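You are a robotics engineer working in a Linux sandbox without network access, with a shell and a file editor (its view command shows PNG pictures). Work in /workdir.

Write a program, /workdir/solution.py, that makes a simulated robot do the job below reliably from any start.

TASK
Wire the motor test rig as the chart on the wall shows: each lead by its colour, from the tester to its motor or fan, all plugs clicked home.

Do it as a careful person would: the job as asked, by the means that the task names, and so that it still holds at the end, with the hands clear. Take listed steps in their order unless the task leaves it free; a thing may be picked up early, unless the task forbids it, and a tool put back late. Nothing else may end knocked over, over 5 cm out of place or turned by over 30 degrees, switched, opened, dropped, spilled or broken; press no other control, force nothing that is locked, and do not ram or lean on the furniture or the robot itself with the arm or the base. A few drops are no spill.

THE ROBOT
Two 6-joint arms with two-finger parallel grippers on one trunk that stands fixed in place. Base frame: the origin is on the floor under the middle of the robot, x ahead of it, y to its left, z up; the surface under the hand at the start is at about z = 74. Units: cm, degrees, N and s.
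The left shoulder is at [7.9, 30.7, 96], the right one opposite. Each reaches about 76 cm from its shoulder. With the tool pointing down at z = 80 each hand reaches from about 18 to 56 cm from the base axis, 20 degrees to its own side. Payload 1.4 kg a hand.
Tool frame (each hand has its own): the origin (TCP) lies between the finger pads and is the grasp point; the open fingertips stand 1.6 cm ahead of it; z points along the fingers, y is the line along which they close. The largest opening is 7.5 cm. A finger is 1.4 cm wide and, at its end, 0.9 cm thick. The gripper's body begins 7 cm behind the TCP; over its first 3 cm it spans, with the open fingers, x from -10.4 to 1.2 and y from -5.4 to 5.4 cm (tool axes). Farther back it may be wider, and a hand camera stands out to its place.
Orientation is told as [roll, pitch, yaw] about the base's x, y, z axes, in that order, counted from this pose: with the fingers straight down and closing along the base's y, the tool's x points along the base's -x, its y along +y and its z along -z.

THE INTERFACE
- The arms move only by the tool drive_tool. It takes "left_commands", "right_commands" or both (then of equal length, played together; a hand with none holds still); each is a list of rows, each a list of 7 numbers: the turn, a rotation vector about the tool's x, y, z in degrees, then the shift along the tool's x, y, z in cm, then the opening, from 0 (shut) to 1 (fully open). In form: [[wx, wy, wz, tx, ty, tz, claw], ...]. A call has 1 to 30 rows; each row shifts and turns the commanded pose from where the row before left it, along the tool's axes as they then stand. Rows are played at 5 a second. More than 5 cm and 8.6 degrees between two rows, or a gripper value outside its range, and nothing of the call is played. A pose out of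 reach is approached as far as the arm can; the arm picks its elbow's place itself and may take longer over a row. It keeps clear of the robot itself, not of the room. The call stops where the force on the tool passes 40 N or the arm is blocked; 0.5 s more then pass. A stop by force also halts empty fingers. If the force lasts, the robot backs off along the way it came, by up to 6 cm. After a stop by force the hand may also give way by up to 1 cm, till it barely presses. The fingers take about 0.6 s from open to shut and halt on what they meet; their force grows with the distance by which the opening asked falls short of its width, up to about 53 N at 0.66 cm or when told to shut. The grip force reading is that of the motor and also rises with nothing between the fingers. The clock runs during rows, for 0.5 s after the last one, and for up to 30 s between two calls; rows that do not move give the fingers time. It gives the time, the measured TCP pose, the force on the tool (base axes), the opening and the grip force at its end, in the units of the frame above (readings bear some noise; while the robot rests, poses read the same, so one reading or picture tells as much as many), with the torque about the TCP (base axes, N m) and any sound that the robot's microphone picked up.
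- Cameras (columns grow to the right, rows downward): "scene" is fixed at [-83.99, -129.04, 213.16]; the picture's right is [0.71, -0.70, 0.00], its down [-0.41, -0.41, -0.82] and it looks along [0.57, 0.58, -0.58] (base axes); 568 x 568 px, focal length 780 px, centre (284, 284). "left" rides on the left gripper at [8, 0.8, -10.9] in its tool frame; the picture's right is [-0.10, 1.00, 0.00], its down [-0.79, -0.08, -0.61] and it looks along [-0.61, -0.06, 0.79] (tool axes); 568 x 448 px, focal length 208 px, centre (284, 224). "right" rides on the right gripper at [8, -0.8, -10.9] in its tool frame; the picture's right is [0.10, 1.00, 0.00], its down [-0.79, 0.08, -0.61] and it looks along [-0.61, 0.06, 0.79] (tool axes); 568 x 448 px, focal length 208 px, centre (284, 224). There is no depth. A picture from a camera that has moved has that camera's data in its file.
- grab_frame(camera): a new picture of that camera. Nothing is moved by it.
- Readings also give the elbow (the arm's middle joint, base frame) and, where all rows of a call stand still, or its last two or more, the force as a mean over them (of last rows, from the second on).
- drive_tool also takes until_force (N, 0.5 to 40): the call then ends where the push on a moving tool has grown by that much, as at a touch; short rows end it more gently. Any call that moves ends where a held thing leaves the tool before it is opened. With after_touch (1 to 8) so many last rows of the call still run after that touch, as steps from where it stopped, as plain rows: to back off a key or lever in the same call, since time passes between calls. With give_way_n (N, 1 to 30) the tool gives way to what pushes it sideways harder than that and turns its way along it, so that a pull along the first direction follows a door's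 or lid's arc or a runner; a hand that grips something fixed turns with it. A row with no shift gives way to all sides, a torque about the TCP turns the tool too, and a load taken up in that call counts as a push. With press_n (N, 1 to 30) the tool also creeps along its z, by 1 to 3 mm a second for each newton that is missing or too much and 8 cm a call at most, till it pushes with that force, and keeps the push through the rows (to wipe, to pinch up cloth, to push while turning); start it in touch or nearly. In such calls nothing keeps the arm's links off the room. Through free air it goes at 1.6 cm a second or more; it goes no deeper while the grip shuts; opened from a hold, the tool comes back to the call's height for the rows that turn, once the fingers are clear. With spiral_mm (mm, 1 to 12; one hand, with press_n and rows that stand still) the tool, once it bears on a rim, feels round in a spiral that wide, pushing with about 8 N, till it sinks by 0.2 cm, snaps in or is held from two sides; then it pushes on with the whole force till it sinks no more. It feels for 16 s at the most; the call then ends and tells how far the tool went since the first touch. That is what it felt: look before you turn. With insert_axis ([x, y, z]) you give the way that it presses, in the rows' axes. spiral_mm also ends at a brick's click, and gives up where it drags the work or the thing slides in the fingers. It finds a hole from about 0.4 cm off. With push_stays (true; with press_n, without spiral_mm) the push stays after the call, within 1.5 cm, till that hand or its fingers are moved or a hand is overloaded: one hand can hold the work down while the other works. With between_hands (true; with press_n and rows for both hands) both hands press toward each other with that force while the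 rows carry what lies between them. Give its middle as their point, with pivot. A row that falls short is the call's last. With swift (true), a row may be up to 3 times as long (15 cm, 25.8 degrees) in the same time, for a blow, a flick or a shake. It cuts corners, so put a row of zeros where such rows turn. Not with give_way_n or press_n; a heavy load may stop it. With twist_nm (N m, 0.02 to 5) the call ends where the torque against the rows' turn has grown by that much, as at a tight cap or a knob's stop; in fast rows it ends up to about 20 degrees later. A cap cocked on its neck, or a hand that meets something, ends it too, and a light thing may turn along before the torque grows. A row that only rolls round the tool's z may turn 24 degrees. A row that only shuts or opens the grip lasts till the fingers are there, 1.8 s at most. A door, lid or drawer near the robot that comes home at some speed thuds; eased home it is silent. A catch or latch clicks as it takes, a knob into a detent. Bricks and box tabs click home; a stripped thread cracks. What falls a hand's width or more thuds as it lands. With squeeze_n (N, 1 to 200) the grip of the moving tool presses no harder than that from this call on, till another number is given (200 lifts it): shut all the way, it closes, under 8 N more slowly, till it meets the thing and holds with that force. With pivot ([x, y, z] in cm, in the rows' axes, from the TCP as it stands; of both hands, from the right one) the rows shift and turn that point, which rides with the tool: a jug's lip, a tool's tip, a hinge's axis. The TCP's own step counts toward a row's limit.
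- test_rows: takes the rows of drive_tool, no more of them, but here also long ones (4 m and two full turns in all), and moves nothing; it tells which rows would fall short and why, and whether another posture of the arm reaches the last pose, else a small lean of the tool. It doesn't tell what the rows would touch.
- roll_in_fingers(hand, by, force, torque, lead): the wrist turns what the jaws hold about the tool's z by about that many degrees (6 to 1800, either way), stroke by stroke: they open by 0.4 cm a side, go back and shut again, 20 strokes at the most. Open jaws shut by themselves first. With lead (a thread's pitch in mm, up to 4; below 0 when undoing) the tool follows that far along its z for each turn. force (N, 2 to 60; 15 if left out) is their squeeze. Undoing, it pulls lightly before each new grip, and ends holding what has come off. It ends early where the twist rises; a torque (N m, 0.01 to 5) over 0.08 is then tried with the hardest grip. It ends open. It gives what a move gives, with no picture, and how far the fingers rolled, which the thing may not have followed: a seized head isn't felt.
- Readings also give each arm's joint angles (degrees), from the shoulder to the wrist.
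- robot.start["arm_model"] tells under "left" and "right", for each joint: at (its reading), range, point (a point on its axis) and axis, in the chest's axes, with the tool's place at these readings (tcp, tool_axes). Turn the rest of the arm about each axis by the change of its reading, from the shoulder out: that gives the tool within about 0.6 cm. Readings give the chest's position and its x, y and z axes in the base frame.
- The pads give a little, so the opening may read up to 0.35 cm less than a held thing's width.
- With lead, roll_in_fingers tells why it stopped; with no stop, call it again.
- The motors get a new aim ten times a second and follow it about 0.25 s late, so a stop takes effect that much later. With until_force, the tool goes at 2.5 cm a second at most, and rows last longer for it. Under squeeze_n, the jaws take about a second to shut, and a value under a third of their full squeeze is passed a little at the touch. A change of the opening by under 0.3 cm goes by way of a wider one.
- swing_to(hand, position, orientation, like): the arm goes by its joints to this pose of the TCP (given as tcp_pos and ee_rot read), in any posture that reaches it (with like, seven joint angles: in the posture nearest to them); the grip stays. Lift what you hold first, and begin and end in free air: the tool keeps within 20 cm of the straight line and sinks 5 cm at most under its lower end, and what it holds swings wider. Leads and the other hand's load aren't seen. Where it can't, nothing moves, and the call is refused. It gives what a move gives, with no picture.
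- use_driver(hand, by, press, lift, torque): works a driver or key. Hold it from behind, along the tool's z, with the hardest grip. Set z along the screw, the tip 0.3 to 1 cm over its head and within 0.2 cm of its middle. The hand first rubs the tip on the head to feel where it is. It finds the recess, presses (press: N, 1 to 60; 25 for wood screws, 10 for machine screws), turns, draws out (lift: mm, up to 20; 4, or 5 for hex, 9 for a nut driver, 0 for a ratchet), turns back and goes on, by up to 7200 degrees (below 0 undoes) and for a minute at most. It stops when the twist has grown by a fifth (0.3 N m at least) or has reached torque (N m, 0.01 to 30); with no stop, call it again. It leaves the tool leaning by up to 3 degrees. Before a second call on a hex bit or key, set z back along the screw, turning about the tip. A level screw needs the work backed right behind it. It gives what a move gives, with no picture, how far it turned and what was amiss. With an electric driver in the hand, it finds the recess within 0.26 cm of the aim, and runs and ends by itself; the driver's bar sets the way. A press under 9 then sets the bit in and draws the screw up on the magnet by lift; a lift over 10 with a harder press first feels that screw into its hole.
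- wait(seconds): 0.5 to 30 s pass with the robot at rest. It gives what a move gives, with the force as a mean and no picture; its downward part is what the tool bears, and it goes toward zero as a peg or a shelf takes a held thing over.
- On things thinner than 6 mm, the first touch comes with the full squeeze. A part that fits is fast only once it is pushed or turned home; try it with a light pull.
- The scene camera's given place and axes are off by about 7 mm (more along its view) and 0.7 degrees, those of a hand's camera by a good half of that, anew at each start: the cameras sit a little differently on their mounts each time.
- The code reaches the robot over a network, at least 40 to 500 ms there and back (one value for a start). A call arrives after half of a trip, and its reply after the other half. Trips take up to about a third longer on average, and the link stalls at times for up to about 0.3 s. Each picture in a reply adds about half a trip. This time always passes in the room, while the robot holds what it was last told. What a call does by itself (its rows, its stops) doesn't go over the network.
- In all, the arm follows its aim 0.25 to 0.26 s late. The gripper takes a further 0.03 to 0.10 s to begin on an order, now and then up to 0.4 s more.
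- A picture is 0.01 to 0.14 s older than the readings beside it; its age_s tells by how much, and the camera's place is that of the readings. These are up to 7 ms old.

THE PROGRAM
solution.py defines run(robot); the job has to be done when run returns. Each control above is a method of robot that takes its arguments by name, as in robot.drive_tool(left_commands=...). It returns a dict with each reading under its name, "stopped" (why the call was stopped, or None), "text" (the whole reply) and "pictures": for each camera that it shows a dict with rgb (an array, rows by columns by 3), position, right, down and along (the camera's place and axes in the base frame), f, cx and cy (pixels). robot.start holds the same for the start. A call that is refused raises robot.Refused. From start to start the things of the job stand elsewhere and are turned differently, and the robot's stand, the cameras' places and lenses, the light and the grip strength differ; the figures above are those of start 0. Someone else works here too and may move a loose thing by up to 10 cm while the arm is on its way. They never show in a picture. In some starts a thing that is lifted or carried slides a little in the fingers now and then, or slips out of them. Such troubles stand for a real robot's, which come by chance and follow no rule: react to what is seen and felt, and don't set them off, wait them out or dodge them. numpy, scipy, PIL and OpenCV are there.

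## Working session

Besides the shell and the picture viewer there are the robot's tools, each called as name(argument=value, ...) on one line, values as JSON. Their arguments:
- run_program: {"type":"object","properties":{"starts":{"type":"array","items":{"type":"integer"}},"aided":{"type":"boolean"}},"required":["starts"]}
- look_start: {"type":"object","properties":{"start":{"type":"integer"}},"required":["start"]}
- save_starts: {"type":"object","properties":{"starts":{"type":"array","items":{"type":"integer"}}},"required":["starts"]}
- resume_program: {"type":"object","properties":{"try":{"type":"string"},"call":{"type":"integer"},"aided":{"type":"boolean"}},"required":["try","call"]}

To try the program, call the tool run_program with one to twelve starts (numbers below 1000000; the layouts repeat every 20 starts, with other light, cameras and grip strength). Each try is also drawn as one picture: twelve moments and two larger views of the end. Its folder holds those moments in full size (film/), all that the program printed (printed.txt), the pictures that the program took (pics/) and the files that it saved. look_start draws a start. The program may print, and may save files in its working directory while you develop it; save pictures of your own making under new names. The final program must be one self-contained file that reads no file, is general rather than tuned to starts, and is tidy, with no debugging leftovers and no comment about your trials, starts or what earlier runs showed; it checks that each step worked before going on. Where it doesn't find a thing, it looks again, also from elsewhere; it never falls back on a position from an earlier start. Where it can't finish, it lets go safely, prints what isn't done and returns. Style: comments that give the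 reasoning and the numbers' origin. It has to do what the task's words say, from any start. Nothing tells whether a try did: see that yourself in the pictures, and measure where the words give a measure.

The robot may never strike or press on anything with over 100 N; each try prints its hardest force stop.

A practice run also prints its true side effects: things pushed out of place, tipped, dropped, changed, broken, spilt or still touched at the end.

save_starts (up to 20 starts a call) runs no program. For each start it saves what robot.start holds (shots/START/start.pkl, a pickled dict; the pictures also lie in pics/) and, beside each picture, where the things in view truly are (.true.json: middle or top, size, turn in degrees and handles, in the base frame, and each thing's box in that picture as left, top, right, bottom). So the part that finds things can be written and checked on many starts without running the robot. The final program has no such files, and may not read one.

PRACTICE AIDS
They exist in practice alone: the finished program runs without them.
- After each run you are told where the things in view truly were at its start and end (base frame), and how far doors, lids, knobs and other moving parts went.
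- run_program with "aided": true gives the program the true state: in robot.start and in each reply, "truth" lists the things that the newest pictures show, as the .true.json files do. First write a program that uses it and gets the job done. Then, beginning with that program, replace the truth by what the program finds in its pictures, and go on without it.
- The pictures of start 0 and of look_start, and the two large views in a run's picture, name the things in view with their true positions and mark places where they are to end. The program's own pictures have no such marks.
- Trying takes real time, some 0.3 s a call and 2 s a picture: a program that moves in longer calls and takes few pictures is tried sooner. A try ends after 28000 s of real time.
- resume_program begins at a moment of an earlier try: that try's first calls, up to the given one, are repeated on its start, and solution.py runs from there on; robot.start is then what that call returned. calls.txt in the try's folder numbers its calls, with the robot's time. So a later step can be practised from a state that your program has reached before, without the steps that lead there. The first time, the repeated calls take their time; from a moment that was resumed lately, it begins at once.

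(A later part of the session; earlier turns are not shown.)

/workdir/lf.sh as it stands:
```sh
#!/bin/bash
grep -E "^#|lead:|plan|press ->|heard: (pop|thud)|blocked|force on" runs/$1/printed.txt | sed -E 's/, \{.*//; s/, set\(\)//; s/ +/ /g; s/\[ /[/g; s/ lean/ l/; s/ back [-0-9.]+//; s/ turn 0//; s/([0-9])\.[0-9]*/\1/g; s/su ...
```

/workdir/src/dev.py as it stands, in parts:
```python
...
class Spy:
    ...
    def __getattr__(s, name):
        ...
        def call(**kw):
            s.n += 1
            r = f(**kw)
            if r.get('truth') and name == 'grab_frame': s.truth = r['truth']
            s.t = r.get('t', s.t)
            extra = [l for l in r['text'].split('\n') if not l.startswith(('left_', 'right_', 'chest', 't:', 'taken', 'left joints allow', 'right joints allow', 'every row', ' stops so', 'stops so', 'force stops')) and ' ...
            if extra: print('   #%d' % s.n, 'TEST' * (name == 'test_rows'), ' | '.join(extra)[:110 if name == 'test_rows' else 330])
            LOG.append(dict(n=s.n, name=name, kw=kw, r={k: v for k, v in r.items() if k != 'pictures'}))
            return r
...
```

run_program(starts=[0,1,5,8,10,13], aided=true)

```text
start 0: the program ran to its end; ended at 1090 s after 689 calls; force stops 1, the hardest at 40 N; side effects: none; picture: runs/017_start0/film.png
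truly, at the start (base frame, cm): red lead middle [28.6, -24.0, 74.4]; red plug middle [37.9, -19.1, 74.6], turned -83.0 degrees; red plug middle [40.2, -25.1, 74.6], turned -84.0 degrees; green lead middle [26.5, 14.6, 74.3]; green plug middle [37.4, 14.2, 74.6], turned -106.0 degrees; green plug middle [36.0, 9.2, 74.6], turned -106.0 degrees; blue lead middle [28.0, -28.3, 74.4]; blue plug middle [38.4, -31.3, 74.6], turned -120.0 degrees; blue plug middle [36.1, -35.8, 74.6], turned -119.0 degrees; yellow lead middle [36.0, -1.2, 74.3]; yellow plug middle [46.1, 3.4, 74.6], turned -79.0 degrees; yellow plug middle [46.7, -1.8, 74.6], turned -79.0 degrees; white lead middle [34.0, -8.9, 74.4]; white plug middle [44.5, -9.0, 74.6], turned -106.0 degrees; white plug middle [44.2, -13.3, 74.6], turned -106.0 degrees
truly, at the end (base frame, cm): red lead middle [39.9, 6.0, 76.2]; red plug middle [49.8, 13.5, 78.1], turned -89.0 degrees; red plug middle [49.8, -1.4, 78.0], turned -91.0 degrees; green lead middle [39.6, 0.4, 76.1]; green plug middle [49.8, 6.0, 78.0], turned -89.0 degrees; green plug middle [49.8, -5.0, 78.0], turned -91.0 degrees; blue lead middle [41.4, -16.1, 76.2]; blue plug middle [49.8, -23.4, 78.0], turned -91.0 degrees; blue plug middle [49.8, -8.8, 78.0], turned -90.0 degrees; yellow lead middle [41.7, -21.3, 76.5]; yellow plug middle [49.8, -30.0, 77.9], turned -90.0 degrees; yellow plug middle [49.8, -12.5, 78.0], turned -89.0 degrees; white lead middle [40.6, -25.9, 76.0]; white plug middle [49.8, -16.2, 78.1], turned -90.0 degrees; white plug middle [49.8, -36.5, 77.9], turned -91.0 degrees; folded orange t-shirt middle [19.1, -66.6, 77.1], turned -89.0 degrees
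 caught  awkward  0s
#658 t1043 plug_in <left red [-8.38 21.78 -3.71] [-3.3 -0.9 35. ] s0.33 lean 50.0 back 1.8 turn 0> ('load', 'X')
   #660 follow red [-8.09 22.25 -3.76] [ 0.3  1.5 33.4] s0.68 share 0.86 rel [-2.3  -0.22  9.45] TRUE [42.2, 13.1, 74.7] yaw 35 tilt 87
   #660 follow red [-8.15 22.21 -3.71] [ 0.1  1.6 33.3] s0.67 share 0.85 rel [-2.23 -0.22  9.4 ] TRUE [42.2, 13.1, 74.7] yaw 35 tilt 87
   #662 look l NOT LOCATED tool [-9.91 20.97 -0.64] [ -0.3 -50.2  34. ] corr [-0.05  0.   -0.02] [-0.1  0.   0. ]
   #662 follow red [-8.21 22.3  -3.4 ] [ 0.3  1.1 33.9] s0.60 share 0.34 rel [-2.15 -0.15  2.76] TRUE [42.2, 13.1, 74.7] yaw 35 tilt 87
   #664 look l NOT LOCATED tool [-10.28  20.92  -2.26] [  0.  -50.1  33.6] corr [ 0.    0.01 -0.01] [-0.1  0.   0. ]
   #664 follow None None TRUE [42.2, 13.1, 74.7] yaw 35 tilt 87
  #666 pick -> held [ 0.09  0.   -0.03] [0.  0.1 0. ] width 1.46
  #667 arc -> top 11 end [-4.1  22.24  2.  ] [0. 0. 0.]
  #669 check_hold -> held [ 0.09 -0.04 -0.02] [-0.3  0.1  0.1] plug [-4.43 22.07  2.14] [0.2 0.  0.3] TRUE [46.4, 13.3, 80.1] yaw 2 tilt 88
  #671 check_hold -> held [ 0.1  -0.04 -0.07] [0.  0.9 0.3] plug [-3.12 22.28  0.08] [0.3 0.7 0.1] TRUE [47.6, 13.6, 78.1] yaw 1 tilt 88
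  #673 check_hold -> held [ 0.08 -0.04 -0.07] [-0.1  0.8 -0.1] plug [-2.59 22.22  0.27] [-0.2  0.2 -0.6] TRUE [48.2, 13.5, 78.3] yaw 1 tilt 88
   #677  heard: snap
  #678 press -> True tip [ 0.85 22.07  0.14]
  #680 survey -> 0 views 
  #680 plan -> None caught  awkward  0s
#680 t1073 inspect
  #682 seated -> (('load', 'X'), True, True, [(0.03, 0.45, 0.86), (-0.69, 0.28, 0.66)])
  #682 seated -> (('load', 'Y'), True, True, [(-0.0, 0.51, 0.97), (-0.49, 0.31, 0.86)])
  #685 seated -> (('tester', 'Z'), True, True, [(-0.02, 0.57, 0.98), (-0.54, 0.33, 0.87)])
  #685 seated -> (('tester', 'FAN'), True, True, [(0.01, 0.61, 0.94), (-0.54, 0.43, 0.77)])
  #685 seated -> (('tester', 'Y'), True, True, [(0.01, 0.54, 0.97), (-0.56, 0.38, 0.83)])
  #685 seated -> (('tester', 'E'), True, True, [(-0.03, 0.59, 0.95), (-0.2, 0.5, 0.9)])
  #685 seated -> (('tester', 'X'), True, True, [(0.0, 0.57, 0.95), (-0.58, 0.4, 0.75)])
  #687 seated -> (('load', 'E'), True, True, [(-0.2, 0.68, 0.91), (-0.2, 0.68, 0.91)])
  #687 seated -> (('load', 'FAN'), True, True, [(-0.21, 0.64, 0.92), (-0.42, 0.48, 0.84)])
  #687 seated -> (('load', 'Z'), True, True, [(-0.0, 0.52, 0.97), (-0.56, 0.37, 0.84)])
All ten plugs are clicked home.
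rig [50.38 -9.37 78.28 -1.05] real 1250 cpu 228

start 1: the program ran to its end; ended at 1018 s after 688 calls; force stops 0; side effects: none; picture: runs/017_start1/film.png
truly, at the start (base frame, cm): red lead middle [28.4, -16.9, 74.3]; red plug middle [35.8, -8.8, 74.6], turned -57.0 degrees; red plug middle [38.7, -13.2, 74.6], turned -57.0 degrees; green lead middle [33.8, 22.2, 74.4]; green plug middle [42.7, 28.9, 74.6], turned -63.0 degrees; green plug middle [44.1, 24.6, 74.6], turned -66.0 degrees; blue lead middle [35.1, -15.3, 74.5]; blue plug middle [45.2, -11.8, 74.6], turned -84.0 degrees; blue plug middle [45.7, -16.9, 74.6], turned -84.0 degrees; yellow lead middle [34.4, 16.2, 74.4]; yellow plug middle [44.9, 19.4, 74.6], turned -84.0 degrees; yellow plug middle [45.3, 14.3, 74.6], turned -87.0 degrees; white lead middle [31.6, -5.4, 74.3]; white plug middle [38.6, 3.0, 74.6], turned -54.0 degrees; white plug middle [41.7, -1.2, 74.6], turned -54.0 degrees
truly, at the end (base frame, cm): red lead middle [41.0, 16.2, 76.5]; red plug middle [49.7, 8.8, 78.0], turned -95.0 degrees; red plug middle [49.8, 23.4, 78.1], turned -87.0 degrees; green lead middle [39.6, 10.2, 76.1]; green plug middle [49.8, 16.0, 78.0], turned -88.0 degrees; green plug middle [49.8, 4.9, 78.1], turned -89.0 degrees; blue lead middle [39.9, -6.5, 75.8]; blue plug middle [49.8, 1.2, 78.0], turned -89.0 degrees; blue plug middle [49.7, -13.5, 77.8], turned -89.0 degrees; yellow lead middle [41.9, -11.1, 76.2]; yellow plug middle [49.8, -19.9, 77.9], turned -91.0 degrees; yellow plug middle [49.8, -2.6, 78.0], turned -87.0 degrees; white lead middle [41.5, -17.4, 76.6]; white plug middle [49.6, -6.4, 77.9], turned -80.0 degrees; white plug middle [49.8, -26.5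, 78.0], turned -90.0 degrees; folded orange t-shirt middle [19.1, -56.6, 77.1], turned -89.0 degrees
4 share 0.78 rel [-0.71  0.27  8.64] TRUE [40.2, -15.4, 74.9] yaw -27 tilt 75
   #656 follow white [-11.18 -16.45  -2.86] [ -0.6  14.5 -28. ] s0.73 share 0.78 rel [-0.91  0.25  8.8 ] TRUE [40.2, -15.4, 74.9] yaw -27 tilt 75
   #658 follow white [-11.27 -16.4   -2.92] [ -0.1  14.2 -28.3] s0.70 share 0.61 rel [-0.92  0.17  2.95] TRUE [40.2, -15.4, 74.9] yaw -27 tilt 75
   #660 follow white [-11.05 -16.49  -3.08] [ -0.4  14.2 -29.7] s0.47 share 0.78 rel [-0.9   0.18  1.4 ] TRUE [40.2, -15.4, 74.9] yaw -27 tilt 74
   #662 follow white [-10.8  -16.6   -3.08] [ -0.8  14.9 -28.5] s0.59 share 0.83 rel [-1.18  0.06  1.39] TRUE [40.2, -15.4, 74.9] yaw -27 tilt 74
   #664 follow white [-10.95 -16.54  -3.03] [  0.3  14.9 -26.9] s0.58 share 0.74 rel [-1.27  0.    1.34] TRUE [40.2, -15.4, 74.9] yaw -27 tilt 74
  #666 pick -> held [-0.12  0.   -0.03] [0.  0.7 0. ] width 1.43
  #667 arc -> top 19 end [ -4.1  -27.87   2.  ] [0. 0. 0.]
  #669 check_hold -> held [-0.13  0.04 -0.02] [-0.   0.4  0.6] plug [ -4.47 -27.42   1.79] [0.6 0.3 1.3] TRUE [46.7, -26.1, 79.7] yaw 3 tilt 89
  #671 check_hold -> held [-0.12  0.03 -0.02] [-0.2  0.5  0.3] plug [ -2.95 -27.88   0.16] [-0.1  0.2  0. ] TRUE [48.1, -26.5, 78.1] yaw 2 tilt 89
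  #673 check_hold -> held [-0.13  0.04 -0.03] [0.2 0.5 0.5] plug [ -2.67 -27.84   0.23] [ 0.4 -0.3  0.4] TRUE [48.4, -26.5, 78.2] yaw 2 tilt 90
   #675  heard: snap
  #676 press -> True tip [  0.71 -27.91   0.08]
  #678 survey -> 0 views 
  #678 plan -> None caught  awkward  0s
#678 t997 inspect
  #681 seated -> (('load', 'Y'), True, True, [(0.02, 0.62, 0.98), (-0.49, 0.38, 0.85)])
  #681 seated -> (('load', 'X'), True, True, [(0.09, 0.55, 0.91), (-0.56, 0.34, 0.72)])
  #683 seated -> (('tester', 'FAN'), True, True, [(-0.27, 0.45, 0.94), (-0.34, 0.54, 0.93)])
  #683 seated -> (('tester', 'Y'), True, True, [(0.02, 0.51, 0.97), (-0.51, 0.31, 0.86)])
  #683 seated -> (('tester', 'X'), True, True, [(-0.13, 0.61, 0.96), (-0.16, 0.64, 0.96)])
  #683 seated -> (('tester', 'Z'), True, True, [(-0.04, 0.56, 0.92), (-0.56, 0.39, 0.77)])
  #683 seated -> (('tester', 'E'), True, True, [(-0.06, 0.66, 0.94), (-0.51, 0.39, 0.8)])
  #686 seated -> (('load', 'Z'), True, True, [(-0.32, 0.44, 0.96), (-0.37, 0.48, 0.95)])
  #686 seated -> (('load', 'E'), True, True, [(-0.19, 0.55, 0.91), (-0.21, 0.55, 0.88)])
  #686 seated -> (('load', 'FAN'), True, True, [(-0.02, 0.61, 0.81), (-0.37, 0.41, 0.66)])
All ten plugs are clicked home.
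rig [52.22  0.37 78.05 -0.75] real 1237 cpu 191

start 5: the program ran to its end; ended at 873 s after 489 calls; force stops 0; side effects: none; picture: runs/017_start5/film.png
truly, at the start (base frame, cm): red lead middle [25.1, -10.8, 74.3]; red plug middle [35.5, -6.8, 74.6], turned -81.0 degrees; red plug middle [35.9, -11.9, 74.6], turned -82.0 degrees; green lead middle [15.1, 14.6, 74.1]; green plug middle [25.9, 16.9, 74.6], turned -92.0 degrees; green plug middle [25.4, 11.5, 74.6], turned -91.0 degrees; blue lead middle [30.4, -19.0, 74.3]; blue plug middle [40.9, -20.0, 74.6], turned -111.0 degrees; blue plug middle [39.9, -25.2, 74.6], turned -113.0 degrees; yellow lead middle [31.7, 15.6, 74.3]; yellow plug middle [42.5, 17.5, 74.6], turned -94.0 degrees; yellow plug middle [42.3, 12.3, 74.6], turned -94.0 degrees; white lead middle [30.3, 7.1, 74.3]; white plug middle [41.3, 8.0, 74.6], turned -101.0 degrees; white plug middle [40.3, 2.9, 74.6], turned -101.0 degrees
truly, at the end (base frame, cm): red lead middle [36.0, 16.0, 76.4]; red plug middle [44.7, 8.8, 78.0], turned -95.0 degrees; red plug middle [44.7, 23.4, 78.0], turned -85.0 degrees; green lead middle [34.8, 9.3, 76.1]; green plug middle [44.8, 16.0, 78.0], turned -90.0 degrees; green plug middle [44.8, 5.0, 78.0], turned -92.0 degrees; blue lead middle [36.4, -6.1, 76.3]; blue plug middle [44.9, -13.5, 78.0], turned -90.0 degrees; blue plug middle [44.8, 1.2, 78.0], turned -88.0 degrees; yellow lead middle [36.4, -11.1, 76.2]; yellow plug middle [44.8, -2.5, 78.0], turned -89.0 degrees; yellow plug middle [44.9, -20.0, 78.0], turned -90.0 degrees; white lead middle [37.0, -16.3, 76.4]; white plug middle [44.7, -26.4, 77.9], turned -94.0 degrees; white plug middle [44.7, -6.4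, 77.9], turned -82.0 degrees; folded orange t-shirt middle [14.1, -56.6, 77.1], turned -89.0 degrees
0.2 -1.6 46.7] s0.73 share 0.92 rel [-2.7 -0.2  9.7] TRUE [37.1, 42.7, 74.6] yaw 45 tilt 90
   #460 follow red [-8.37 41.98 -3.79] [-0.2 -1.3 46.8] s0.71 share 0.92 rel [-2.57 -0.21  9.61] TRUE [37.1, 42.7, 74.6] yaw 45 tilt 90
   #462 look l NOT LOCATED tool [-9.92 40.22 -0.61] [  0.1 -49.8  46.8] corr [ 0.07 -0.    0.02] [ 0.   0.  -0.1]
   #462 follow red [-8.55 41.99 -3.51] [-0.1 -1.2 48.2] s0.68 share 0.76 rel [-2.24 -0.16  2.9 ] TRUE [37.1, 42.7, 74.6] yaw 45 tilt 90
   #464 look l NOT LOCATED tool [-9.97 40.28 -2.36] [ -0.2 -50.3  48.2] corr [0.03 0.   0.03] [0.  0.1 0. ]
   #464 follow red [-8.59 41.77 -3.42] [-0.1 -1.1 46. ] s0.66 share 0.59 rel [-2.02 -0.04  1.06] TRUE [37.1, 42.7, 74.6] yaw 45 tilt 90
  #466 pick -> held [-0.06  0.   -0.02] [0.  0.3 0. ] width 1.44
  #467 arc -> top 26 end [-4.1   7.41  2.  ] [0. 0. 0.]
  #470 check_hold -> held [-0.05 -0.09  0.03] [-0.3 -0.  -1.3] plug [-3.97  7.59  2.06] [ 0.4  0.  -1.4] TRUE [41.9, 8.9, 80.0] yaw -2 tilt 90
  #472 check_hold -> held [-0.06 -0.08  0.05] [ 0.  -0.1 -1.4] plug [-3.15  7.44  0.08] [ 0.6 -0.3 -0.4] TRUE [42.7, 8.7, 78.0] yaw -1 tilt 90
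  #474 check_hold -> held [-0.06 -0.07  0.04] [ 0.4 -0.2 -1.1] plug [-2.57  7.24  0.33] [ 0.2 -0.1  0.2] TRUE [43.3, 8.5, 78.3] yaw -1 tilt 90
   #477  heard: snap
  #478 press -> True tip [0.68 7.3  0.05]
  #480 survey -> 0 views 
  #480 plan -> None caught  awkward  0s
#480 t855 inspect
  #482 seated -> (('load', 'X'), True, True, [(-0.09, 0.46, 0.92), (-0.73, 0.3, 0.72)])
  #482 seated -> (('load', 'Y'), True, True, [(-0.05, 0.46, 0.99), (-0.6, 0.28, 0.86)])
  #484 seated -> (('tester', 'X'), True, True, [(-0.08, 0.48, 0.97), (-0.56, 0.31, 0.83)])
  #484 seated -> (('tester', 'Y'), True, True, [(-0.01, 0.45, 0.99), (-0.31, 0.3, 0.94)])
  #484 seated -> (('tester', 'Z'), True, True, [(0.02, 0.47, 0.97), (-0.54, 0.32, 0.82)])
  #484 seated -> (('tester', 'FAN'), True, True, [(-0.22, 0.32, 0.95), (-0.39, 0.36, 0.91)])
  #484 seated -> (('tester', 'E'), True, True, [(-0.0, 0.45, 0.97), (-0.33, 0.31, 0.87)])
   #487 look r ok tool [ -3.31 -19.42   9.77] [  0.5 -20.1  -0.4] corr [0.14 0.19 0.69] [ 0.3  0.2 -0.6]
  #487 seated -> (('load', 'Z'), True, True, [(-0.03, 0.46, 0.93), (-0.64, 0.32, 0.75)])
  #487 seated -> (('load', 'FAN'), True, True, [(-0.29, 0.53, 0.81), (-0.33, 0.48, 0.79)])
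  #487 seated -> (('load', 'E'), True, True, [(-0.1, 0.51, 0.94), (-0.65, 0.3, 0.77)])
All ten plugs are clicked home.
rig [45.55  2.13 78.15  1.58] real 922 cpu 115

start 8: the program ran to its end; ended at 1111 s after 657 calls; force stops 0; side effects: none; picture: runs/017_start8/film.png
truly, at the start (base frame, cm): red lead middle [29.3, -23.8, 74.3]; red plug middle [36.8, -16.2, 74.6], turned -63.0 degrees; red plug middle [39.9, -20.4, 74.6], turned -58.0 degrees; green lead middle [24.4, 0.3, 74.3]; green plug middle [33.5, 6.3, 74.6], turned -70.0 degrees; green plug middle [35.2, 1.4, 74.6], turned -70.0 degrees; blue lead middle [24.9, -27.1, 74.4]; blue plug middle [35.9, -26.0, 74.6], turned -97.0 degrees; blue plug middle [35.0, -30.9, 74.6], turned -94.0 degrees; yellow lead middle [35.5, 3.2, 74.4]; yellow plug middle [44.7, 9.6, 74.6], turned -76.0 degrees; yellow plug middle [46.0, 4.5, 74.6], turned -76.0 degrees; white lead middle [36.2, -4.7, 74.3]; white plug middle [47.1, -4.9, 74.6], turned -105.0 degrees; white plug middle [45.8, -9.9, 74.6], turned -105.0 degrees
truly, at the end (base frame, cm): red lead middle [41.1, 6.0, 76.6]; red plug middle [49.8, -1.4, 78.1], turned -92.0 degrees; red plug middle [49.8, 13.4, 78.1], turned -87.0 degrees; green lead middle [39.6, 0.2, 76.2]; green plug middle [49.8, 5.9, 78.0], turned -88.0 degrees; green plug middle [49.8, -5.1, 78.0], turned -90.0 degrees; blue lead middle [41.3, -16.1, 76.2]; blue plug middle [49.8, -23.4, 78.0], turned -92.0 degrees; blue plug middle [49.7, -8.9, 78.0], turned -86.0 degrees; yellow lead middle [41.2, -21.1, 77.0]; yellow plug middle [49.8, -30.0, 78.0], turned -90.0 degrees; yellow plug middle [49.8, -12.5, 78.0], turned -89.0 degrees; white lead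 middle [40.5, -26.1, 76.0]; white plug middle [49.8, -16.2, 78.0], turned -89.0 degrees; white plug middle [49.8, -36.4, 78.0], turned -94.0 degrees; folded orange t-shirt middle [19.0, -66.6, 77.1], turned -89.0 degrees
  -49.5  39.2] corr [ 0.07 -0.06 -0.25] [-0.   0.6 -0.1]
   #627 follow red [-7.1  39.79 -3.84] [-0.5 -0.4 40.7] s0.74 share 0.93 rel [-2.1  -0.41  9.4 ] TRUE [43.6, 30.6, 74.6] yaw 44 tilt 89
   #627 follow red [-7.14 39.76 -3.81] [-0.8 -0.3 40.5] s0.73 share 0.93 rel [-2.06 -0.42  9.37] TRUE [43.6, 30.6, 74.6] yaw 44 tilt 89
   #629 look l NOT LOCATED tool [-8.9  38.19 -0.57] [  0.1 -49.9  40.7] corr [ 0.08 -0.   -0.07] [0. 0. 0.]
   #629 follow red [-7.26 39.49 -3.63] [-1.7 -0.3 39.8] s0.70 share 0.79 rel [-2.09  0.05  3.06] TRUE [43.6, 30.6, 74.6] yaw 44 tilt 89
   #631 look l NOT LOCATED tool [-8.72 38.26 -2.5 ] [ -0.8 -50.4  40.6] corr [ 0.06 -0.01 -0.08] [-0. -0.  0.]
   #631 follow red [-7.44 39.48 -3.58] [-1.8  0.  39.5] s0.62 share 0.67 rel [-1.76 -0.13  1.08] TRUE [43.6, 30.6, 74.6] yaw 44 tilt 89
  #633 pick -> held [-0.02  0.   -0.06] [0.  0.4 0. ] width 1.47
  #634 arc -> top 26 end [-4.1   7.41  2.  ] [0. 0. 0.]
  #637 check_hold -> held [-0.01 -0.06 -0.02] [ 0.1  0.4 -1. ] plug [-4.24  7.65  2.08] [ 0.6  0.3 -1. ] TRUE [46.7, -1.1, 80.1] yaw 4 tilt 89
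  #639 check_hold -> held [-0.   -0.06 -0.03] [ 0.3 -0.1 -1.1] plug [-3.09  7.34  0.19] [ 0.2 -0.6 -0.5] TRUE [47.8, -1.4, 78.2] yaw 5 tilt 90
  #641 check_hold -> held [-0.01 -0.04 -0.03] [ 0.4  0.  -0.8] plug [-2.64  7.34  0.34] [ 0.1 -0.1  0.4] TRUE [48.3, -1.4, 78.3] yaw 5 tilt 89
   #645  heard: snap
  #646 press -> True tip [0.8  7.37 0.13]
  #648 survey -> 0 views 
  #648 plan -> None caught  awkward  0s
#648 t1093 inspect
  #650 seated -> (('load', 'Y'), True, True, [(-0.02, 0.52, 0.98), (-0.58, 0.35, 0.84)])
  #650 seated -> (('load', 'X'), True, True, [(0.02, 0.47, 0.9), (-0.59, 0.34, 0.74)])
  #653 seated -> (('tester', 'FAN'), True, True, [(-0.09, 0.62, 0.95), (-0.28, 0.5, 0.9)])
  #653 seated -> (('tester', 'X'), True, True, [(0.03, 0.63, 0.93), (-0.49, 0.39, 0.74)])
  #653 seated -> (('tester', 'Z'), True, True, [(-0.13, 0.56, 0.98), (-0.44, 0.33, 0.91)])
  #653 seated -> (('tester', 'Y'), True, True, [(-0.01, 0.62, 0.97), (-0.58, 0.43, 0.82)])
  #653 seated -> (('tester', 'E'), True, True, [(0.02, 0.63, 0.95), (-0.56, 0.32, 0.75)])
  #655 seated -> (('load', 'Z'), True, True, [(-0.03, 0.56, 0.95), (-0.58, 0.39, 0.79)])
  #655 seated -> (('load', 'E'), True, True, [(-0.03, 0.64, 0.92), (-0.46, 0.45, 0.78)])
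  #655 seated -> (('load', 'FAN'), True, True, [(-0.06, 0.66, 0.92), (-0.28, 0.49, 0.85)])
All ten plugs are clicked home.
rig [ 49.54 -11.17  78.56  -3.26] real 1222 cpu 200

start 10: the program ran to its end; ended at 1292 s after 757 calls; force stops 0; side effects: none; picture: runs/017_start10/film.png
truly, at the start (base frame, cm): red lead middle [26.6, -5.8, 74.4]; red plug middle [36.7, -10.1, 74.6], turned -125.0 degrees; red plug middle [33.5, -14.4, 74.6], turned -128.0 degrees; green lead middle [27.5, 23.1, 74.3]; green plug middle [38.4, 24.2, 74.6], turned -98.0 degrees; green plug middle [37.7, 19.1, 74.6], turned -98.0 degrees; blue lead middle [30.0, -18.4, 74.3]; blue plug middle [40.9, -15.5, 74.6], turned -103.0 degrees; blue plug middle [39.8, -20.6, 74.6], turned -103.0 degrees; yellow lead middle [26.9, 13.8, 74.3]; yellow plug middle [37.8, 14.7, 74.6], turned -99.0 degrees; yellow plug middle [37.0, 9.6, 74.6], turned -99.0 degrees; white lead middle [30.2, -5.6, 74.4]; white plug middle [39.5, 0.2, 74.6], turned -73.0 degrees; white plug middle [41.1, -4.8, 74.6], turned -71.0 degrees
truly, at the end (base frame, cm): red lead middle [36.1, 16.2, 76.3]; red plug middle [44.8, 8.7, 77.9], turned -94.0 degrees; red plug middle [44.8, 23.4, 78.0], turned -88.0 degrees; green lead middle [34.6, 10.5, 75.7]; green plug middle [44.8, 16.0, 78.0], turned -89.0 degrees; green plug middle [44.8, 4.9, 77.8], turned -90.0 degrees; blue lead middle [34.6, -9.0, 75.9]; blue plug middle [36.8, -6.5, 75.2], turned -23.0 degrees; blue plug middle [44.8, -13.4, 78.0], turned -95.0 degrees; yellow lead middle [37.1, -11.4, 75.7]; yellow plug middle [44.9, -20.0, 78.0], turned -90.0 degrees; yellow plug middle [44.7, -2.5, 77.8], turned -89.0 degrees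; white lead middle [35.7, -16.7, 75.7]; white plug middle [44.8, -6.2, 77.9], turned -88.0 degrees; white plug middle [44.9, -26.5, 78.0], turned -90.0 degrees; folded orange t-shirt middle [14.1, -56.6, 77.1], turned -89.0 degrees
dy; short by 2.5 cm and 0.0 degree
   #725 TEST right hand would fall short: row 8 (row 8: the arm would meet the robot's body; short by 2.4 cm and 0.0 degree
   #726 TEST right hand would fall short: row 8 (row 8: the arm would meet the robot's body; short by 2.4 cm and 0.0 degree
  #726 arc -> None
   #727 TEST right hand would fall short: row 8 (row 8: the arm would meet the robot's body; short by 2.5 cm and 0.0 degree
   #728 TEST right hand would fall short: row 8 (row 8: the arm would meet the robot's body; short by 2.4 cm and 0.0 degree
   #729 TEST right hand would fall short: row 8 (row 8: the arm would meet the robot's body; short by 2.4 cm and 0.0 degree
  #729 arc -> None
  #730 arc -> top 9 end [-7.2  -1.4  -1.95] [28.1 11.2  9.9]
  #737 survey -> 1 views b(-9,-8,84 s0.3)
  #737 plan -> ('blue', None) caught  awkward  0s
#738 t1244 plug_in <right blue [-8.66 -7.7  -3.97] [ 6.1  2.5 83.5] s0.34 lean 50.0 back 1.8 turn 0> ('tester', 'Z')
   #740 follow blue [-9.56 -7.57 -3.52] [ 5.4  4.6 86.9] s0.39 share 0.75 rel [-1.92 -0.61  9.22] TRUE [36.8, -6.5, 75.2] yaw 66 tilt 63
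blue lead: the plug isn't as it was
  #742 survey -> 1 views b(-9,-8,83 s0.4)
  #742 plan -> ('blue', None) caught  awkward  0s
#743 t1255 plug_in <right blue [-8.84 -7.64 -3.62] [ 6.2  2.7 83.3] s0.36 lean 50.0 back 1.8 turn 0> ('tester', 'Z')
   #745 follow blue [-8.99 -7.63 -3.63] [ 7.3  4.1 90.6] s0.40 share 0.63 rel [-1.85  0.19  9.73] TRUE [36.8, -6.5, 75.2] yaw 66 tilt 63
blue lead: the plug isn't as it was
  #747 survey -> 1 views b(-9,-8,84 s0.3)
  #747 plan -> None caught  awkward  0s
#747 t1269 inspect
  #750 seated -> (('load', 'Y'), True, True, [(0.02, 0.62, 0.97), (-0.6, 0.37, 0.81)])
  #750 seated -> (('load', 'X'), True, True, [(0.05, 0.59, 0.93), (-0.52, 0.41, 0.78)])
  #752 seated -> (('tester', 'FAN'), True, True, [(-0.21, 0.56, 0.96), (-0.31, 0.52, 0.94)])
  #752 seated -> (('tester', 'X'), True, True, [(-0.09, 0.62, 0.98), (-0.27, 0.48, 0.94)])
  #752 seated -> (('tester', 'E'), True, True, [(-0.27, 0.53, 0.96), (-0.35, 0.57, 0.95)])
  #752 seated -> (('tester', 'Y'), True, True, [(-0.18, 0.58, 0.98), (-0.33, 0.54, 0.96)])
  #755 seated -> (('load', 'E'), True, True, [(-0.05, 0.63, 0.93), (-0.61, 0.46, 0.77)])
  #755 seated -> (('load', 'Z'), True, True, [(-0.08, 0.55, 0.93), (-0.1, 0.58, 0.93)])
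  #755 seated -> (('load', 'FAN'), True, True, [(-0.08, 0.64, 0.88), (-0.23, 0.5, 0.83)])
Not plugged in: tester Z
rig [45.64  1.62 78.24  1.21] real 1480 cpu 237

start 13: the program ran to its end; ended at 1424 s after 866 calls; force stops 0; side effects: none; picture: runs/017_start13/film.png
truly, at the start (base frame, cm): red lead middle [24.0, -22.9, 74.3]; red plug middle [33.1, -16.8, 74.6], turned -70.0 degrees; red plug middle [34.9, -21.7, 74.6], turned -70.0 degrees; green lead middle [18.7, 17.8, 74.3]; green plug middle [29.5, 16.3, 74.6], turned -112.0 degrees; green plug middle [27.6, 11.5, 74.6], turned -112.0 degrees; blue lead middle [15.7, -25.4, 74.4]; blue plug middle [26.0, -29.0, 74.6], turned -123.0 degrees; blue plug middle [23.1, -33.4, 74.6], turned -123.0 degrees; yellow lead middle [25.9, 6.8, 74.3]; yellow plug middle [36.0, 11.8, 74.6], turned -86.0 degrees; yellow plug middle [36.4, 6.6, 74.6], turned -86.0 degrees; white lead middle [25.1, -6.8, 74.3]; white plug middle [35.1, -2.2, 74.6], turned -79.0 degrees; white plug middle [36.1, -7.3, 74.6], turned -79.0 degrees
truly, at the end (base frame, cm): red lead middle [29.8, 6.1, 76.0]; red plug middle [39.8, 13.4, 78.0], turned -88.0 degrees; red plug middle [39.8, -1.3, 78.1], turned -93.0 degrees; green lead middle [30.6, 0.7, 76.8]; green plug middle [39.7, -5.0, 78.1], turned -92.0 degrees; green plug middle [39.8, 6.0, 78.0], turned -89.0 degrees; blue lead middle [31.2, -15.7, 76.8]; blue plug middle [39.8, -23.5, 78.0], turned -91.0 degrees; blue plug middle [39.8, -8.8, 78.1], turned -88.0 degrees; yellow lead middle [31.7, -21.2, 76.2]; yellow plug middle [39.8, -30.0, 77.9], turned -91.0 degrees; yellow plug middle [39.8, -12.5, 78.0], turned -90.0 degrees; white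 lead middle [30.4, -26.0, 76.0]; white plug middle [39.7, -16.3, 78.0], turned -87.0 degrees; white plug middle [39.8, -36.4, 77.9], turned -95.0 degrees; folded orange t-shirt middle [9.0, -66.6, 77.1], turned -89.0 degrees
runk or arm so far: 44 N
  #845 check_hold -> held [ 0.06  0.04 -0.02] [ 0.2 -2.6 -0.2] plug [-3.46  0.06  2.25] [-0.3 -0.6  0.2] TRUE [37.4, -8.7, 80.2] yaw 1 tilt 91
   #846  hardest press of base, trunk or arm so far: 44 N
  #847 check_hold -> held [ 0.06  0.03 -0.01] [ 0.1 -2.8 -0.1] plug [-3.13  0.09  0.28] [ 0.1 -0.4  0.2] TRUE [37.7, -8.7, 78.3] yaw 1 tilt 90
   #848  hardest press of base, trunk or arm so far: 44 N
  #849 check_hold -> held [ 0.06  0.03 -0.01] [ 0.1 -2.9 -0.1] plug [-2.55 -0.02  0.26] [ 0.3 -0.1  0. ] TRUE [38.3, -8.8, 78.3] yaw 1 tilt 90
   #850  hardest press of base, trunk or arm so far: 44 N
   #851  hardest press of base, trunk or arm so far: 44 N
   #852  hardest press of base, trunk or arm so far: 44 N
   #853  heard: snap | hardest press of base, trunk or arm so far: 44 N
   #854  hardest press of base, trunk or arm so far: 44 N
  #854 press -> True tip [0.8  0.11 0.04]
   #855  hardest press of base, trunk or arm so far: 44 N
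   #856  hardest press of base, trunk or arm so far: 44 N
  #856 survey -> 0 views 
  #856 plan -> None caught  awkward  0s
#856 t1401 inspect
   #857  hardest press of base, trunk or arm so far: 44 N
   #858  hardest press of base, trunk or arm so far: 44 N
  #859 seated -> (('load', 'Y'), True, True, [(0.01, 0.64, 0.98), (-0.58, 0.39, 0.82)])
  #859 seated -> (('load', 'X'), True, True, [(-0.05, 0.66, 0.95), (-0.65, 0.43, 0.75)])
   #860  hardest press of base, trunk or arm so far: 44 N
   #861  hardest press of base, trunk or arm so far: 44 N
  #862 seated -> (('tester', 'Z'), True, True, [(0.01, 0.53, 0.97), (-0.53, 0.27, 0.84)])
  #862 seated -> (('tester', 'Y'), True, True, [(-0.1, 0.5, 0.98), (-0.37, 0.38, 0.93)])
  #862 seated -> (('tester', 'X'), True, True, [(0.03, 0.52, 0.98), (-0.54, 0.35, 0.78)])
  #862 seated -> (('tester', 'FAN'), True, True, [(-0.12, 0.54, 0.95), (-0.3, 0.43, 0.9)])
  #862 seated -> (('tester', 'E'), True, True, [(-0.07, 0.49, 0.97), (-0.49, 0.39, 0.83)])
   #863  hardest press of base, trunk or arm so far: 44 N
  #864 seated -> (('load', 'E'), True, True, [(-0.22, 0.59, 0.91), (-0.23, 0.59, 0.92)])
  #864 seated -> (('load', 'Z'), True, True, [(-0.01, 0.54, 0.94), (-0.66, 0.38, 0.75)])
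  #864 seated -> (('load', 'FAN'), True, True, [(-0.22, 0.59, 0.82), (-0.38, 0.37, 0.74)])
   #865  hardest press of base, trunk or arm so far: 44 N
   #866  hardest press of base, trunk or arm so far: 44 N
All ten plugs are clicked home.
rig [39.85 -8.63 78.36  0.15] real 1550 cpu 236
```

```bash
cd /workdir && sed -i "s/and 'stops so far' not in l\[:30\]\]/and 'stops so far' not in l[:30] and l not in s.said]; s.said |= {l for l in extra if 'hardest' in l}/; s/s.t=0$/s.t=0; s.said=set()/" src/dev.py && sed -i 's/heard: (pop|thud)|blocked|force on/heard: (pop|thud)|blocked|force on|hardest/' lf.sh; for s in 10 0; do echo "=== $s"; ./lf.sh 017_start$s 150 | cut -c1-200; done
```

```text
=== 10

PLAN ('blue', -36) caught br rb rw wr_ awkward 0s
  #18 hoist <right blue [-5 -16 -3] [-0 -2 -12 ] l 40> -36
PLAN ('red', 31) caught rw wr_ awkward 0s
  #47 hoist <left red [-12 -15 -3] [-0 0 -38 ] l 40> 31
PLAN ('white', None) caught gr_ awkward 0s
  #76 plug_in <right white [-5 -5 -3] [-1 -3 17 ] l 50> ('load', 'FAN') OK
PLAN ('white', None) caught gr_ awkward 0s
  #108 plug_in <right white [-8 -6 -3] [-3 1 54] l 50> ('tester', 'FAN') OK
PLAN ('yellow', None) caught gr_ awkward 0s
  #140 plug_in <right yellow [-9 8 -3 ] [-1 -0 -9] l 50> ('tester', 'E') OK
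PLAN ('yellow', None) caught gr_ awkward 0s
  #174 plug_in <right yellow [-8 11 -3] [-2 -2 42] l 50> ('load', 'E') OK
PLAN ('red', 32) caught gr_ awkward 0s
  #208 hoist <left red [-8 28 -4] [0 -0 20] l 40> 32
PLAN ('green', 20) caught gr_ awkward 0s
  #237 hoist <left green [-8 17 -3] [2 -2 -6] l 40> 20
PLAN ('green', None) caught awkward 0s
  #265 plug_in <right green [-8 17 -3] [-2 -1 21] l 50> ('tester', 'Y') OK
PLAN ('green', None) caught awkward 0s
  #297 plug_in <right green [-10 21 -4 ] [-1 -1 52] l 50> ('load', 'Y') OK
PLAN ('red', None) caught awkward 0s
  #329 plug_in <left red [-8 28 -3] [-1 0 21] l 50> ('load', 'X') OK
PLAN ('red', None) caught awkward 0s
  #360 plug_in <left red [-11 36 -3 ] [-1 -0 47] l 50> ('tester', 'X') OK
PLAN ('blue', None) caught awkward 0s
  #388 plug_in <right blue [-17 -40 -3] [0 -1 -73 ] l 50> ('load', 'Z') OK
PLAN ('blue', None) caught awkward b 0s
  #414 shift <right blue [-9 -30 -2] [92 0 -68 ] l 20> -22
PLAN ('blue', None) caught awkward 0s
  #432 plug_in <right blue [-11 -29 -3] [2 -7 -44] l 50> ('tester', 'Z') !! the fingers didn't close on the plug alone
PLAN ('blue', None) caught awkward b 0s
  #444 shift <right blue [-11 -29 -2] [96 -0 -35] l 0> -21
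PLAN ('blue', None) caught awkward 0s
  #461 plug_in <right blue [-12 -19 -2] [2 -3 -49] l 50> ('tester', 'Z') !! the plug isn't as it was
PLAN ('blue', None) caught awkward 0s
  #466 plug_in <right blue [-12 -19 -2] [2 -2 -49 ] l 50> ('tester', 'Z') !! the plug isn't as it was
PLAN ('blue', None) caught awkward 0s
  #471 shift <right blue [-12 -19 -2] [3 -3 -49] l 0> -11 !! the fingers didn't close on the plug alone
PLAN ('blue', None) caught awkward 0s
  #483 tug <right blue [-12 -8 -3] [0 0 37] l 30> [5 4 0 ]
PLAN ('blue', None) caught awkward b 0s
  #495 shift <left blue [-14 -17 -2] [81 -1 -74] l 40> -9 !! the fingers didn't close on the plug alone
PLAN ('blue', None) caught awkward b 0s
  #510 tug <right blue [-11 -7 -3] [0 0 27] l 30> [4 2 0 ]
PLAN ('blue', None) caught awkward b 0s
  #522 shift <left blue [-12 -15 -3] [89 0 -70] l 20> -7 !! the fingers didn't close on the plug alone
PLAN ('blue', None) caught awkward b 0s
  #537 shift <right blue [-12 -15 -2] [91 -0 -72] l 0> -7
PLAN ('blue', None) caught awkward b 0s
  #556 shift <right blue [-10 -6 -2] [98 6 110] l 20> 0
PLAN ('blue', None) caught awkward b 0s
  #577 tug <left blue [-11 -5 -3] [0 0 -64] l 30> [3 -6 -0 ]
PLAN ('blue', None) caught awkward b 0s
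  #589 shift <right blue [-7 -5 -3] [-8 4 108] l 20> 0
PLAN ('blue', None) caught awkward b 0s
  #606 shift <right blue [-12 -2 -2] [83 23 62] l 40> 0
PLAN ('blue', None) caught awkward b 0s
  #635 shift <right blue [-10 -3 -4] [87 3 56] l 20> 0
PLAN ('blue', None) caught awkward b 0s
  #652 shift <right blue [-12 1 -2] [53 -0 21] l 20> 0
PLAN ('blue', None) caught awkward b 0s
  #675 shift <right blue [-7 -5 -2 ] [92 1 100] l 20> 0
PLAN ('blue', None) caught awkward b 0s
  #692 shift <right blue [-13 -0 -2] [69 10 31] l 20> 0
PLAN ('blue', None) caught awkward b 0s
  #715 shift <right blue [-7 1 -3] [88 4 -1] l 20> 0
PLAN ('blue', None) caught awkward 0s
  #738 plug_in <right blue [-8 -7 -3] [6 2 83] l 50> ('tester', 'Z') !! the plug isn't as it was
PLAN ('blue', None) caught awkward 0s
  #743 plug_in <right blue [-8 -7 -3] [6 2 83] l 50> ('tester', 'Z') !! the plug isn't as it was
PLAN None caught awkward 0s
  #747 inspect
=== 0

PLAN ('white', -36) caught br rb_ wy yw awkward g 3s
  #13 hoist <right white [-6 -0 -3] [-1 -1 -15 ] l 40> -36
PLAN ('yellow', 9) caught br rb_ awkward gyw 4s
  #45 hoist <right yellow [-5 11 -3] [92 -2 6] l 40> 9
PLAN ('white', -36) caught br bw_ rb_ rw_ awkward gw 1s
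  #74 hoist <right white [-7 -32 -3] [-0 -1 -8] l 40> -36 !! the fingers rest on something
PLAN ('red', -5) caught br rb_ awkward gw 1s
  #92 hoist <right red [-13 -10 -3] [-0 -1 7] l 40> -5
PLAN ('red', 31) caught awkward gw 0s
  #125 hoist <left red [-11 -7 -3] [1 -3 -26] l 40> 31
PLAN ('blue', None) caught gr_ awkward w 0s
  #158 plug_in <right blue [-11 -19 -3] [0 -2 -35] l 50> ('load', 'Z') OK
PLAN ('blue', None) caught gr_ awkward w 0s
  #192 plug_in <right blue [-14 -27 -3] [0 -0 -64] l 50> ('tester', 'Z') OK
PLAN ('yellow', None) caught gr_ awkward w 0s
  #227 plug_in <right yellow [-10 7 -3] [4 -1 -24] l 50> ('tester', 'E') OK
PLAN ('yellow', None) caught gr_ awkward w 0s
  #263 plug_in <right yellow [-7 11 -3 ] [0 -2 34] l 50> ('load', 'E') OK
PLAN ('green', 20) caught gr_ awkward w 0s
  #299 hoist <left green [-14 17 -3] [-0 -2 -17] l 40> 20
PLAN ('green', None) caught rg_ awkward w 0s
  #333 plug_in <right green [-8 16 -3] [-2 -2 14] l 50> ('tester', 'Y') OK
PLAN ('green', None) caught awkward w 0s
  #368 plug_in <right green [-9 22 -3] [-2 -1 47] l 50> ('load', 'Y') OK
PLAN ('red', None) caught awkward w 0s
  #403 plug_in <right red [-7 26 -3] [-2 -1 40] l 50> ('tester', 'X') !! the fingers rest on something
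PLAN ('red', None) caught awkward w 0s
  #423 plug_in <right red [-14 30 -3] [-3 -1 40] l 50> ('load', 'X') { #430 stopped in row 1 (right hand): the force on the tool passed its limit at 40 N} !! the hand didn't get down to the plug
PLAN ('white', None) caught awkward w 0s
  #445 plug_in <right white [-7 -32 -3] [-1 -0 -11] l 50> ('tester', 'FAN') !! the fingers rest on something
PLAN ('white', None) caught awkward w 0s
  #469 plug_in <right white [-7 -32 -3] [-1 -0 -11] l 50> ('tester', 'FAN') OK
PLAN ('white', None) caught awkward 0s
  #501 plug_in <right white [-7 -29 -3] [-0 -3 -56] l 50> ('load', 'FAN') OK
PLAN ('red', None) caught awkward 0s
  #526 tug <left red [-19 26 -3] [0 0 45] l -10> [-4 -4 -0 ]
PLAN ('red', None) caught awkward 0s
  #537 plug_in <left red [-10 24 -3 ] [-3 -1 46] l 50> ('tester', 'X') OK
PLAN ('red', None) caught awkward 0s
  #563 plug_in <right red [-20 28 -3 ] [-3 -2 87] l 50> ('load', 'X') !! the plug isn't as it was
PLAN ('red', None) caught awkward 0s
  #570 tug <right red [-20 21 -3] [0 0 87] l 30> [-0 -6 -0 ]
PLAN ('red', None) caught awkward 0s
  #583 plug_in <right red [-20 21 -3] [-4 1 87] l 50> ('load', 'X') no no no no !! the plug didn't click home
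PLAN ('red', None) caught awkward 0s
  #658 plug_in <left red [-8 21 -3] [-3 -0 35 ] l 50> ('load', 'X') OK
PLAN None caught awkward 0s
  #680 inspect
```

```bash
cd /workdir && grep -n "hardest" runs/017_start13/printed.txt | awk -F'so far: ' '!s[$2]++' | cut -c1-250; grep -v "^   #[0-9]*  hardest" runs/017_start13/printed.txt | sed 's/| hardest.*//' > /tmp/p13; cp /tmp/p13 runs/017_start13/printed.txt;  ./lf.sh 017_start13 150 | cut -c1-200
```

```text
16:   #25  the right forearm leant on something, up to 45 N | hardest press of base, trunk or arm so far: 44 N | stopped in row 3 (right hand): the arm was blocked (forearm on something outside); the commanded pose is now the measured one
18:   #26  the right forearm leant on something, up to 19 N | hardest press of base, trunk or arm so far: 44 N

PLAN ('blue', -36) caught br rb_ awkward rgbw 1s
  #20 hoist <right blue [-14 -20 -3] [-0 -1 -33] l -18> -36 !! the hand didn't get down to the plug
PLAN ('green', 31) caught br rb_ awkward rgbw 1s
  #37 hoist <left green [-11 25 -4 ] [1 2 -17] l 0> 31
PLAN ('blue', -36) caught br rb awkward rbw 0s
  #67 hoist <right blue [-17 -24 -3] [0 -2 -31] l -18> -36
PLAN ('white', -23) caught awkward rbw 0s
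  #96 hoist <right white [-5 6 -3] [1 -2 10] l 40> -23
PLAN ('white', -22) caught rw_ awkward rbw 0s
  #128 hoist <right white [-3 -19 -3] [-3 -2 -15] l 40> -22
PLAN ('red', 5) caught rw_ awkward rb 0s
  #159 hoist <right red [-6 -12 -3] [-2 -1 18] l 40> 5
PLAN ('red', 5) caught wr_ awkward rbw 0s
  #190 hoist <right red [-13 7 -3] [-0 -0 64] l 40> 5
PLAN ('white', None) caught yr_ awkward rbw 0s
  #221 shift <right white [-6 -18 -2 ] [86 -1 -18] l 20> -18
PLAN ('white', None) caught yr_ awkward rbw 0s
  #246 shift <right white [-6 -20 -3] [-3 -5 -18] l 20> -20
PLAN ('white', None) caught yr_ awkward rbw 0s
  #271 shift <right white [-8 -28 -3] [-2 -1 -8] l 20> -27
PLAN ('white', None) caught bw_ yr_ awkward rbw 0s
  #296 plug_in <right white [-7 -26 -3] [-3 -0 42] l 50> ('load', 'FAN') OK
PLAN ('white', None) caught yr_ awkward rbw 0s
  #330 shift <right white [-7 -19 -3] [-2 -0 34] l 20> -11
PLAN ('white', None) caught yr_ awkward rb 0s
  #355 plug_in <right white [-8 -11 -3] [-2 0 57] l 50> ('tester', 'FAN') OK
PLAN ('red', 5) caught yr_ awkward rgb 0s
  #388 hoist <left red [-9 1 -3] [1 -2 -46] l 40> 5
PLAN ('yellow', None) caught awkward rg 0s
  #416 plug_in <right yellow [-4 15 -3] [5 -1 4] l 50> ('tester', 'E') OK
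PLAN ('yellow', None) caught awkward rb 0s
  #451 plug_in <right yellow [-4 19 -3] [3 -0 45] l 50> ('load', 'E') OK
PLAN ('red', None) caught awkward rb 0s
  #485 plug_in <left red [-3 1 -3] [-4 -2 33] l 50> ('tester', 'X') OK
PLAN ('red', None) caught awkward rg 0s
  #519 shift <right red [-7 13 -3] [-0 -0 20] l 20> 21
PLAN ('red', None) caught awkward b 0s
  #544 plug_in <right red [-8 22 -3] [1 -1 57] l 50> ('load', 'X') no no no no !! the plug didn't click home
PLAN ('red', None) caught awkward gb 0s
  #619 plug_in <left red [-3 22 -4] [1 -2 21] l 50> ('load', 'X') OK
PLAN ('green', None) caught awkward 0s
  #649 plug_in <left green [-6 30 -3] [1 -0 -29 ] l 50> ('load', 'Y') OK
PLAN ('green', None) caught awkward gb 0s
  #682 shift <left green [-2 35 -3] [-2 -10 48] l 20> 27
PLAN ('green', None) caught awkward b 0s
  #705 plug_in <left green [-3 27 -3] [-1 -4 33] l 50> ('tester', 'Y') no OK
PLAN ('blue', None) caught awkward 0s
  #747 plug_in <right blue [-5 -32 -3] [-4 -1 40] l 50> ('load', 'Z') OK
PLAN ('blue', None) caught awkward b 0s
  #780 shift <right blue [-4 -37 -3] [2 -12 -88 ] l 20> -29
PLAN ('blue', None) caught awkward b 0s
  #798 shift <right blue [-9 -28 -3] [-2 -1 -21] l 20> -20
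PLAN ('blue', None) caught awkward b 0s
  #815 shift <right blue [-10 -21 -3] [-1 0 0] l 0> -13
PLAN ('blue', None) caught awkward 0s
  #832 plug_in <right blue [-10 -7 -4] [-0 4 103] l 50> ('tester', 'Z') OK
PLAN None caught awkward 0s
  #856 inspect
```

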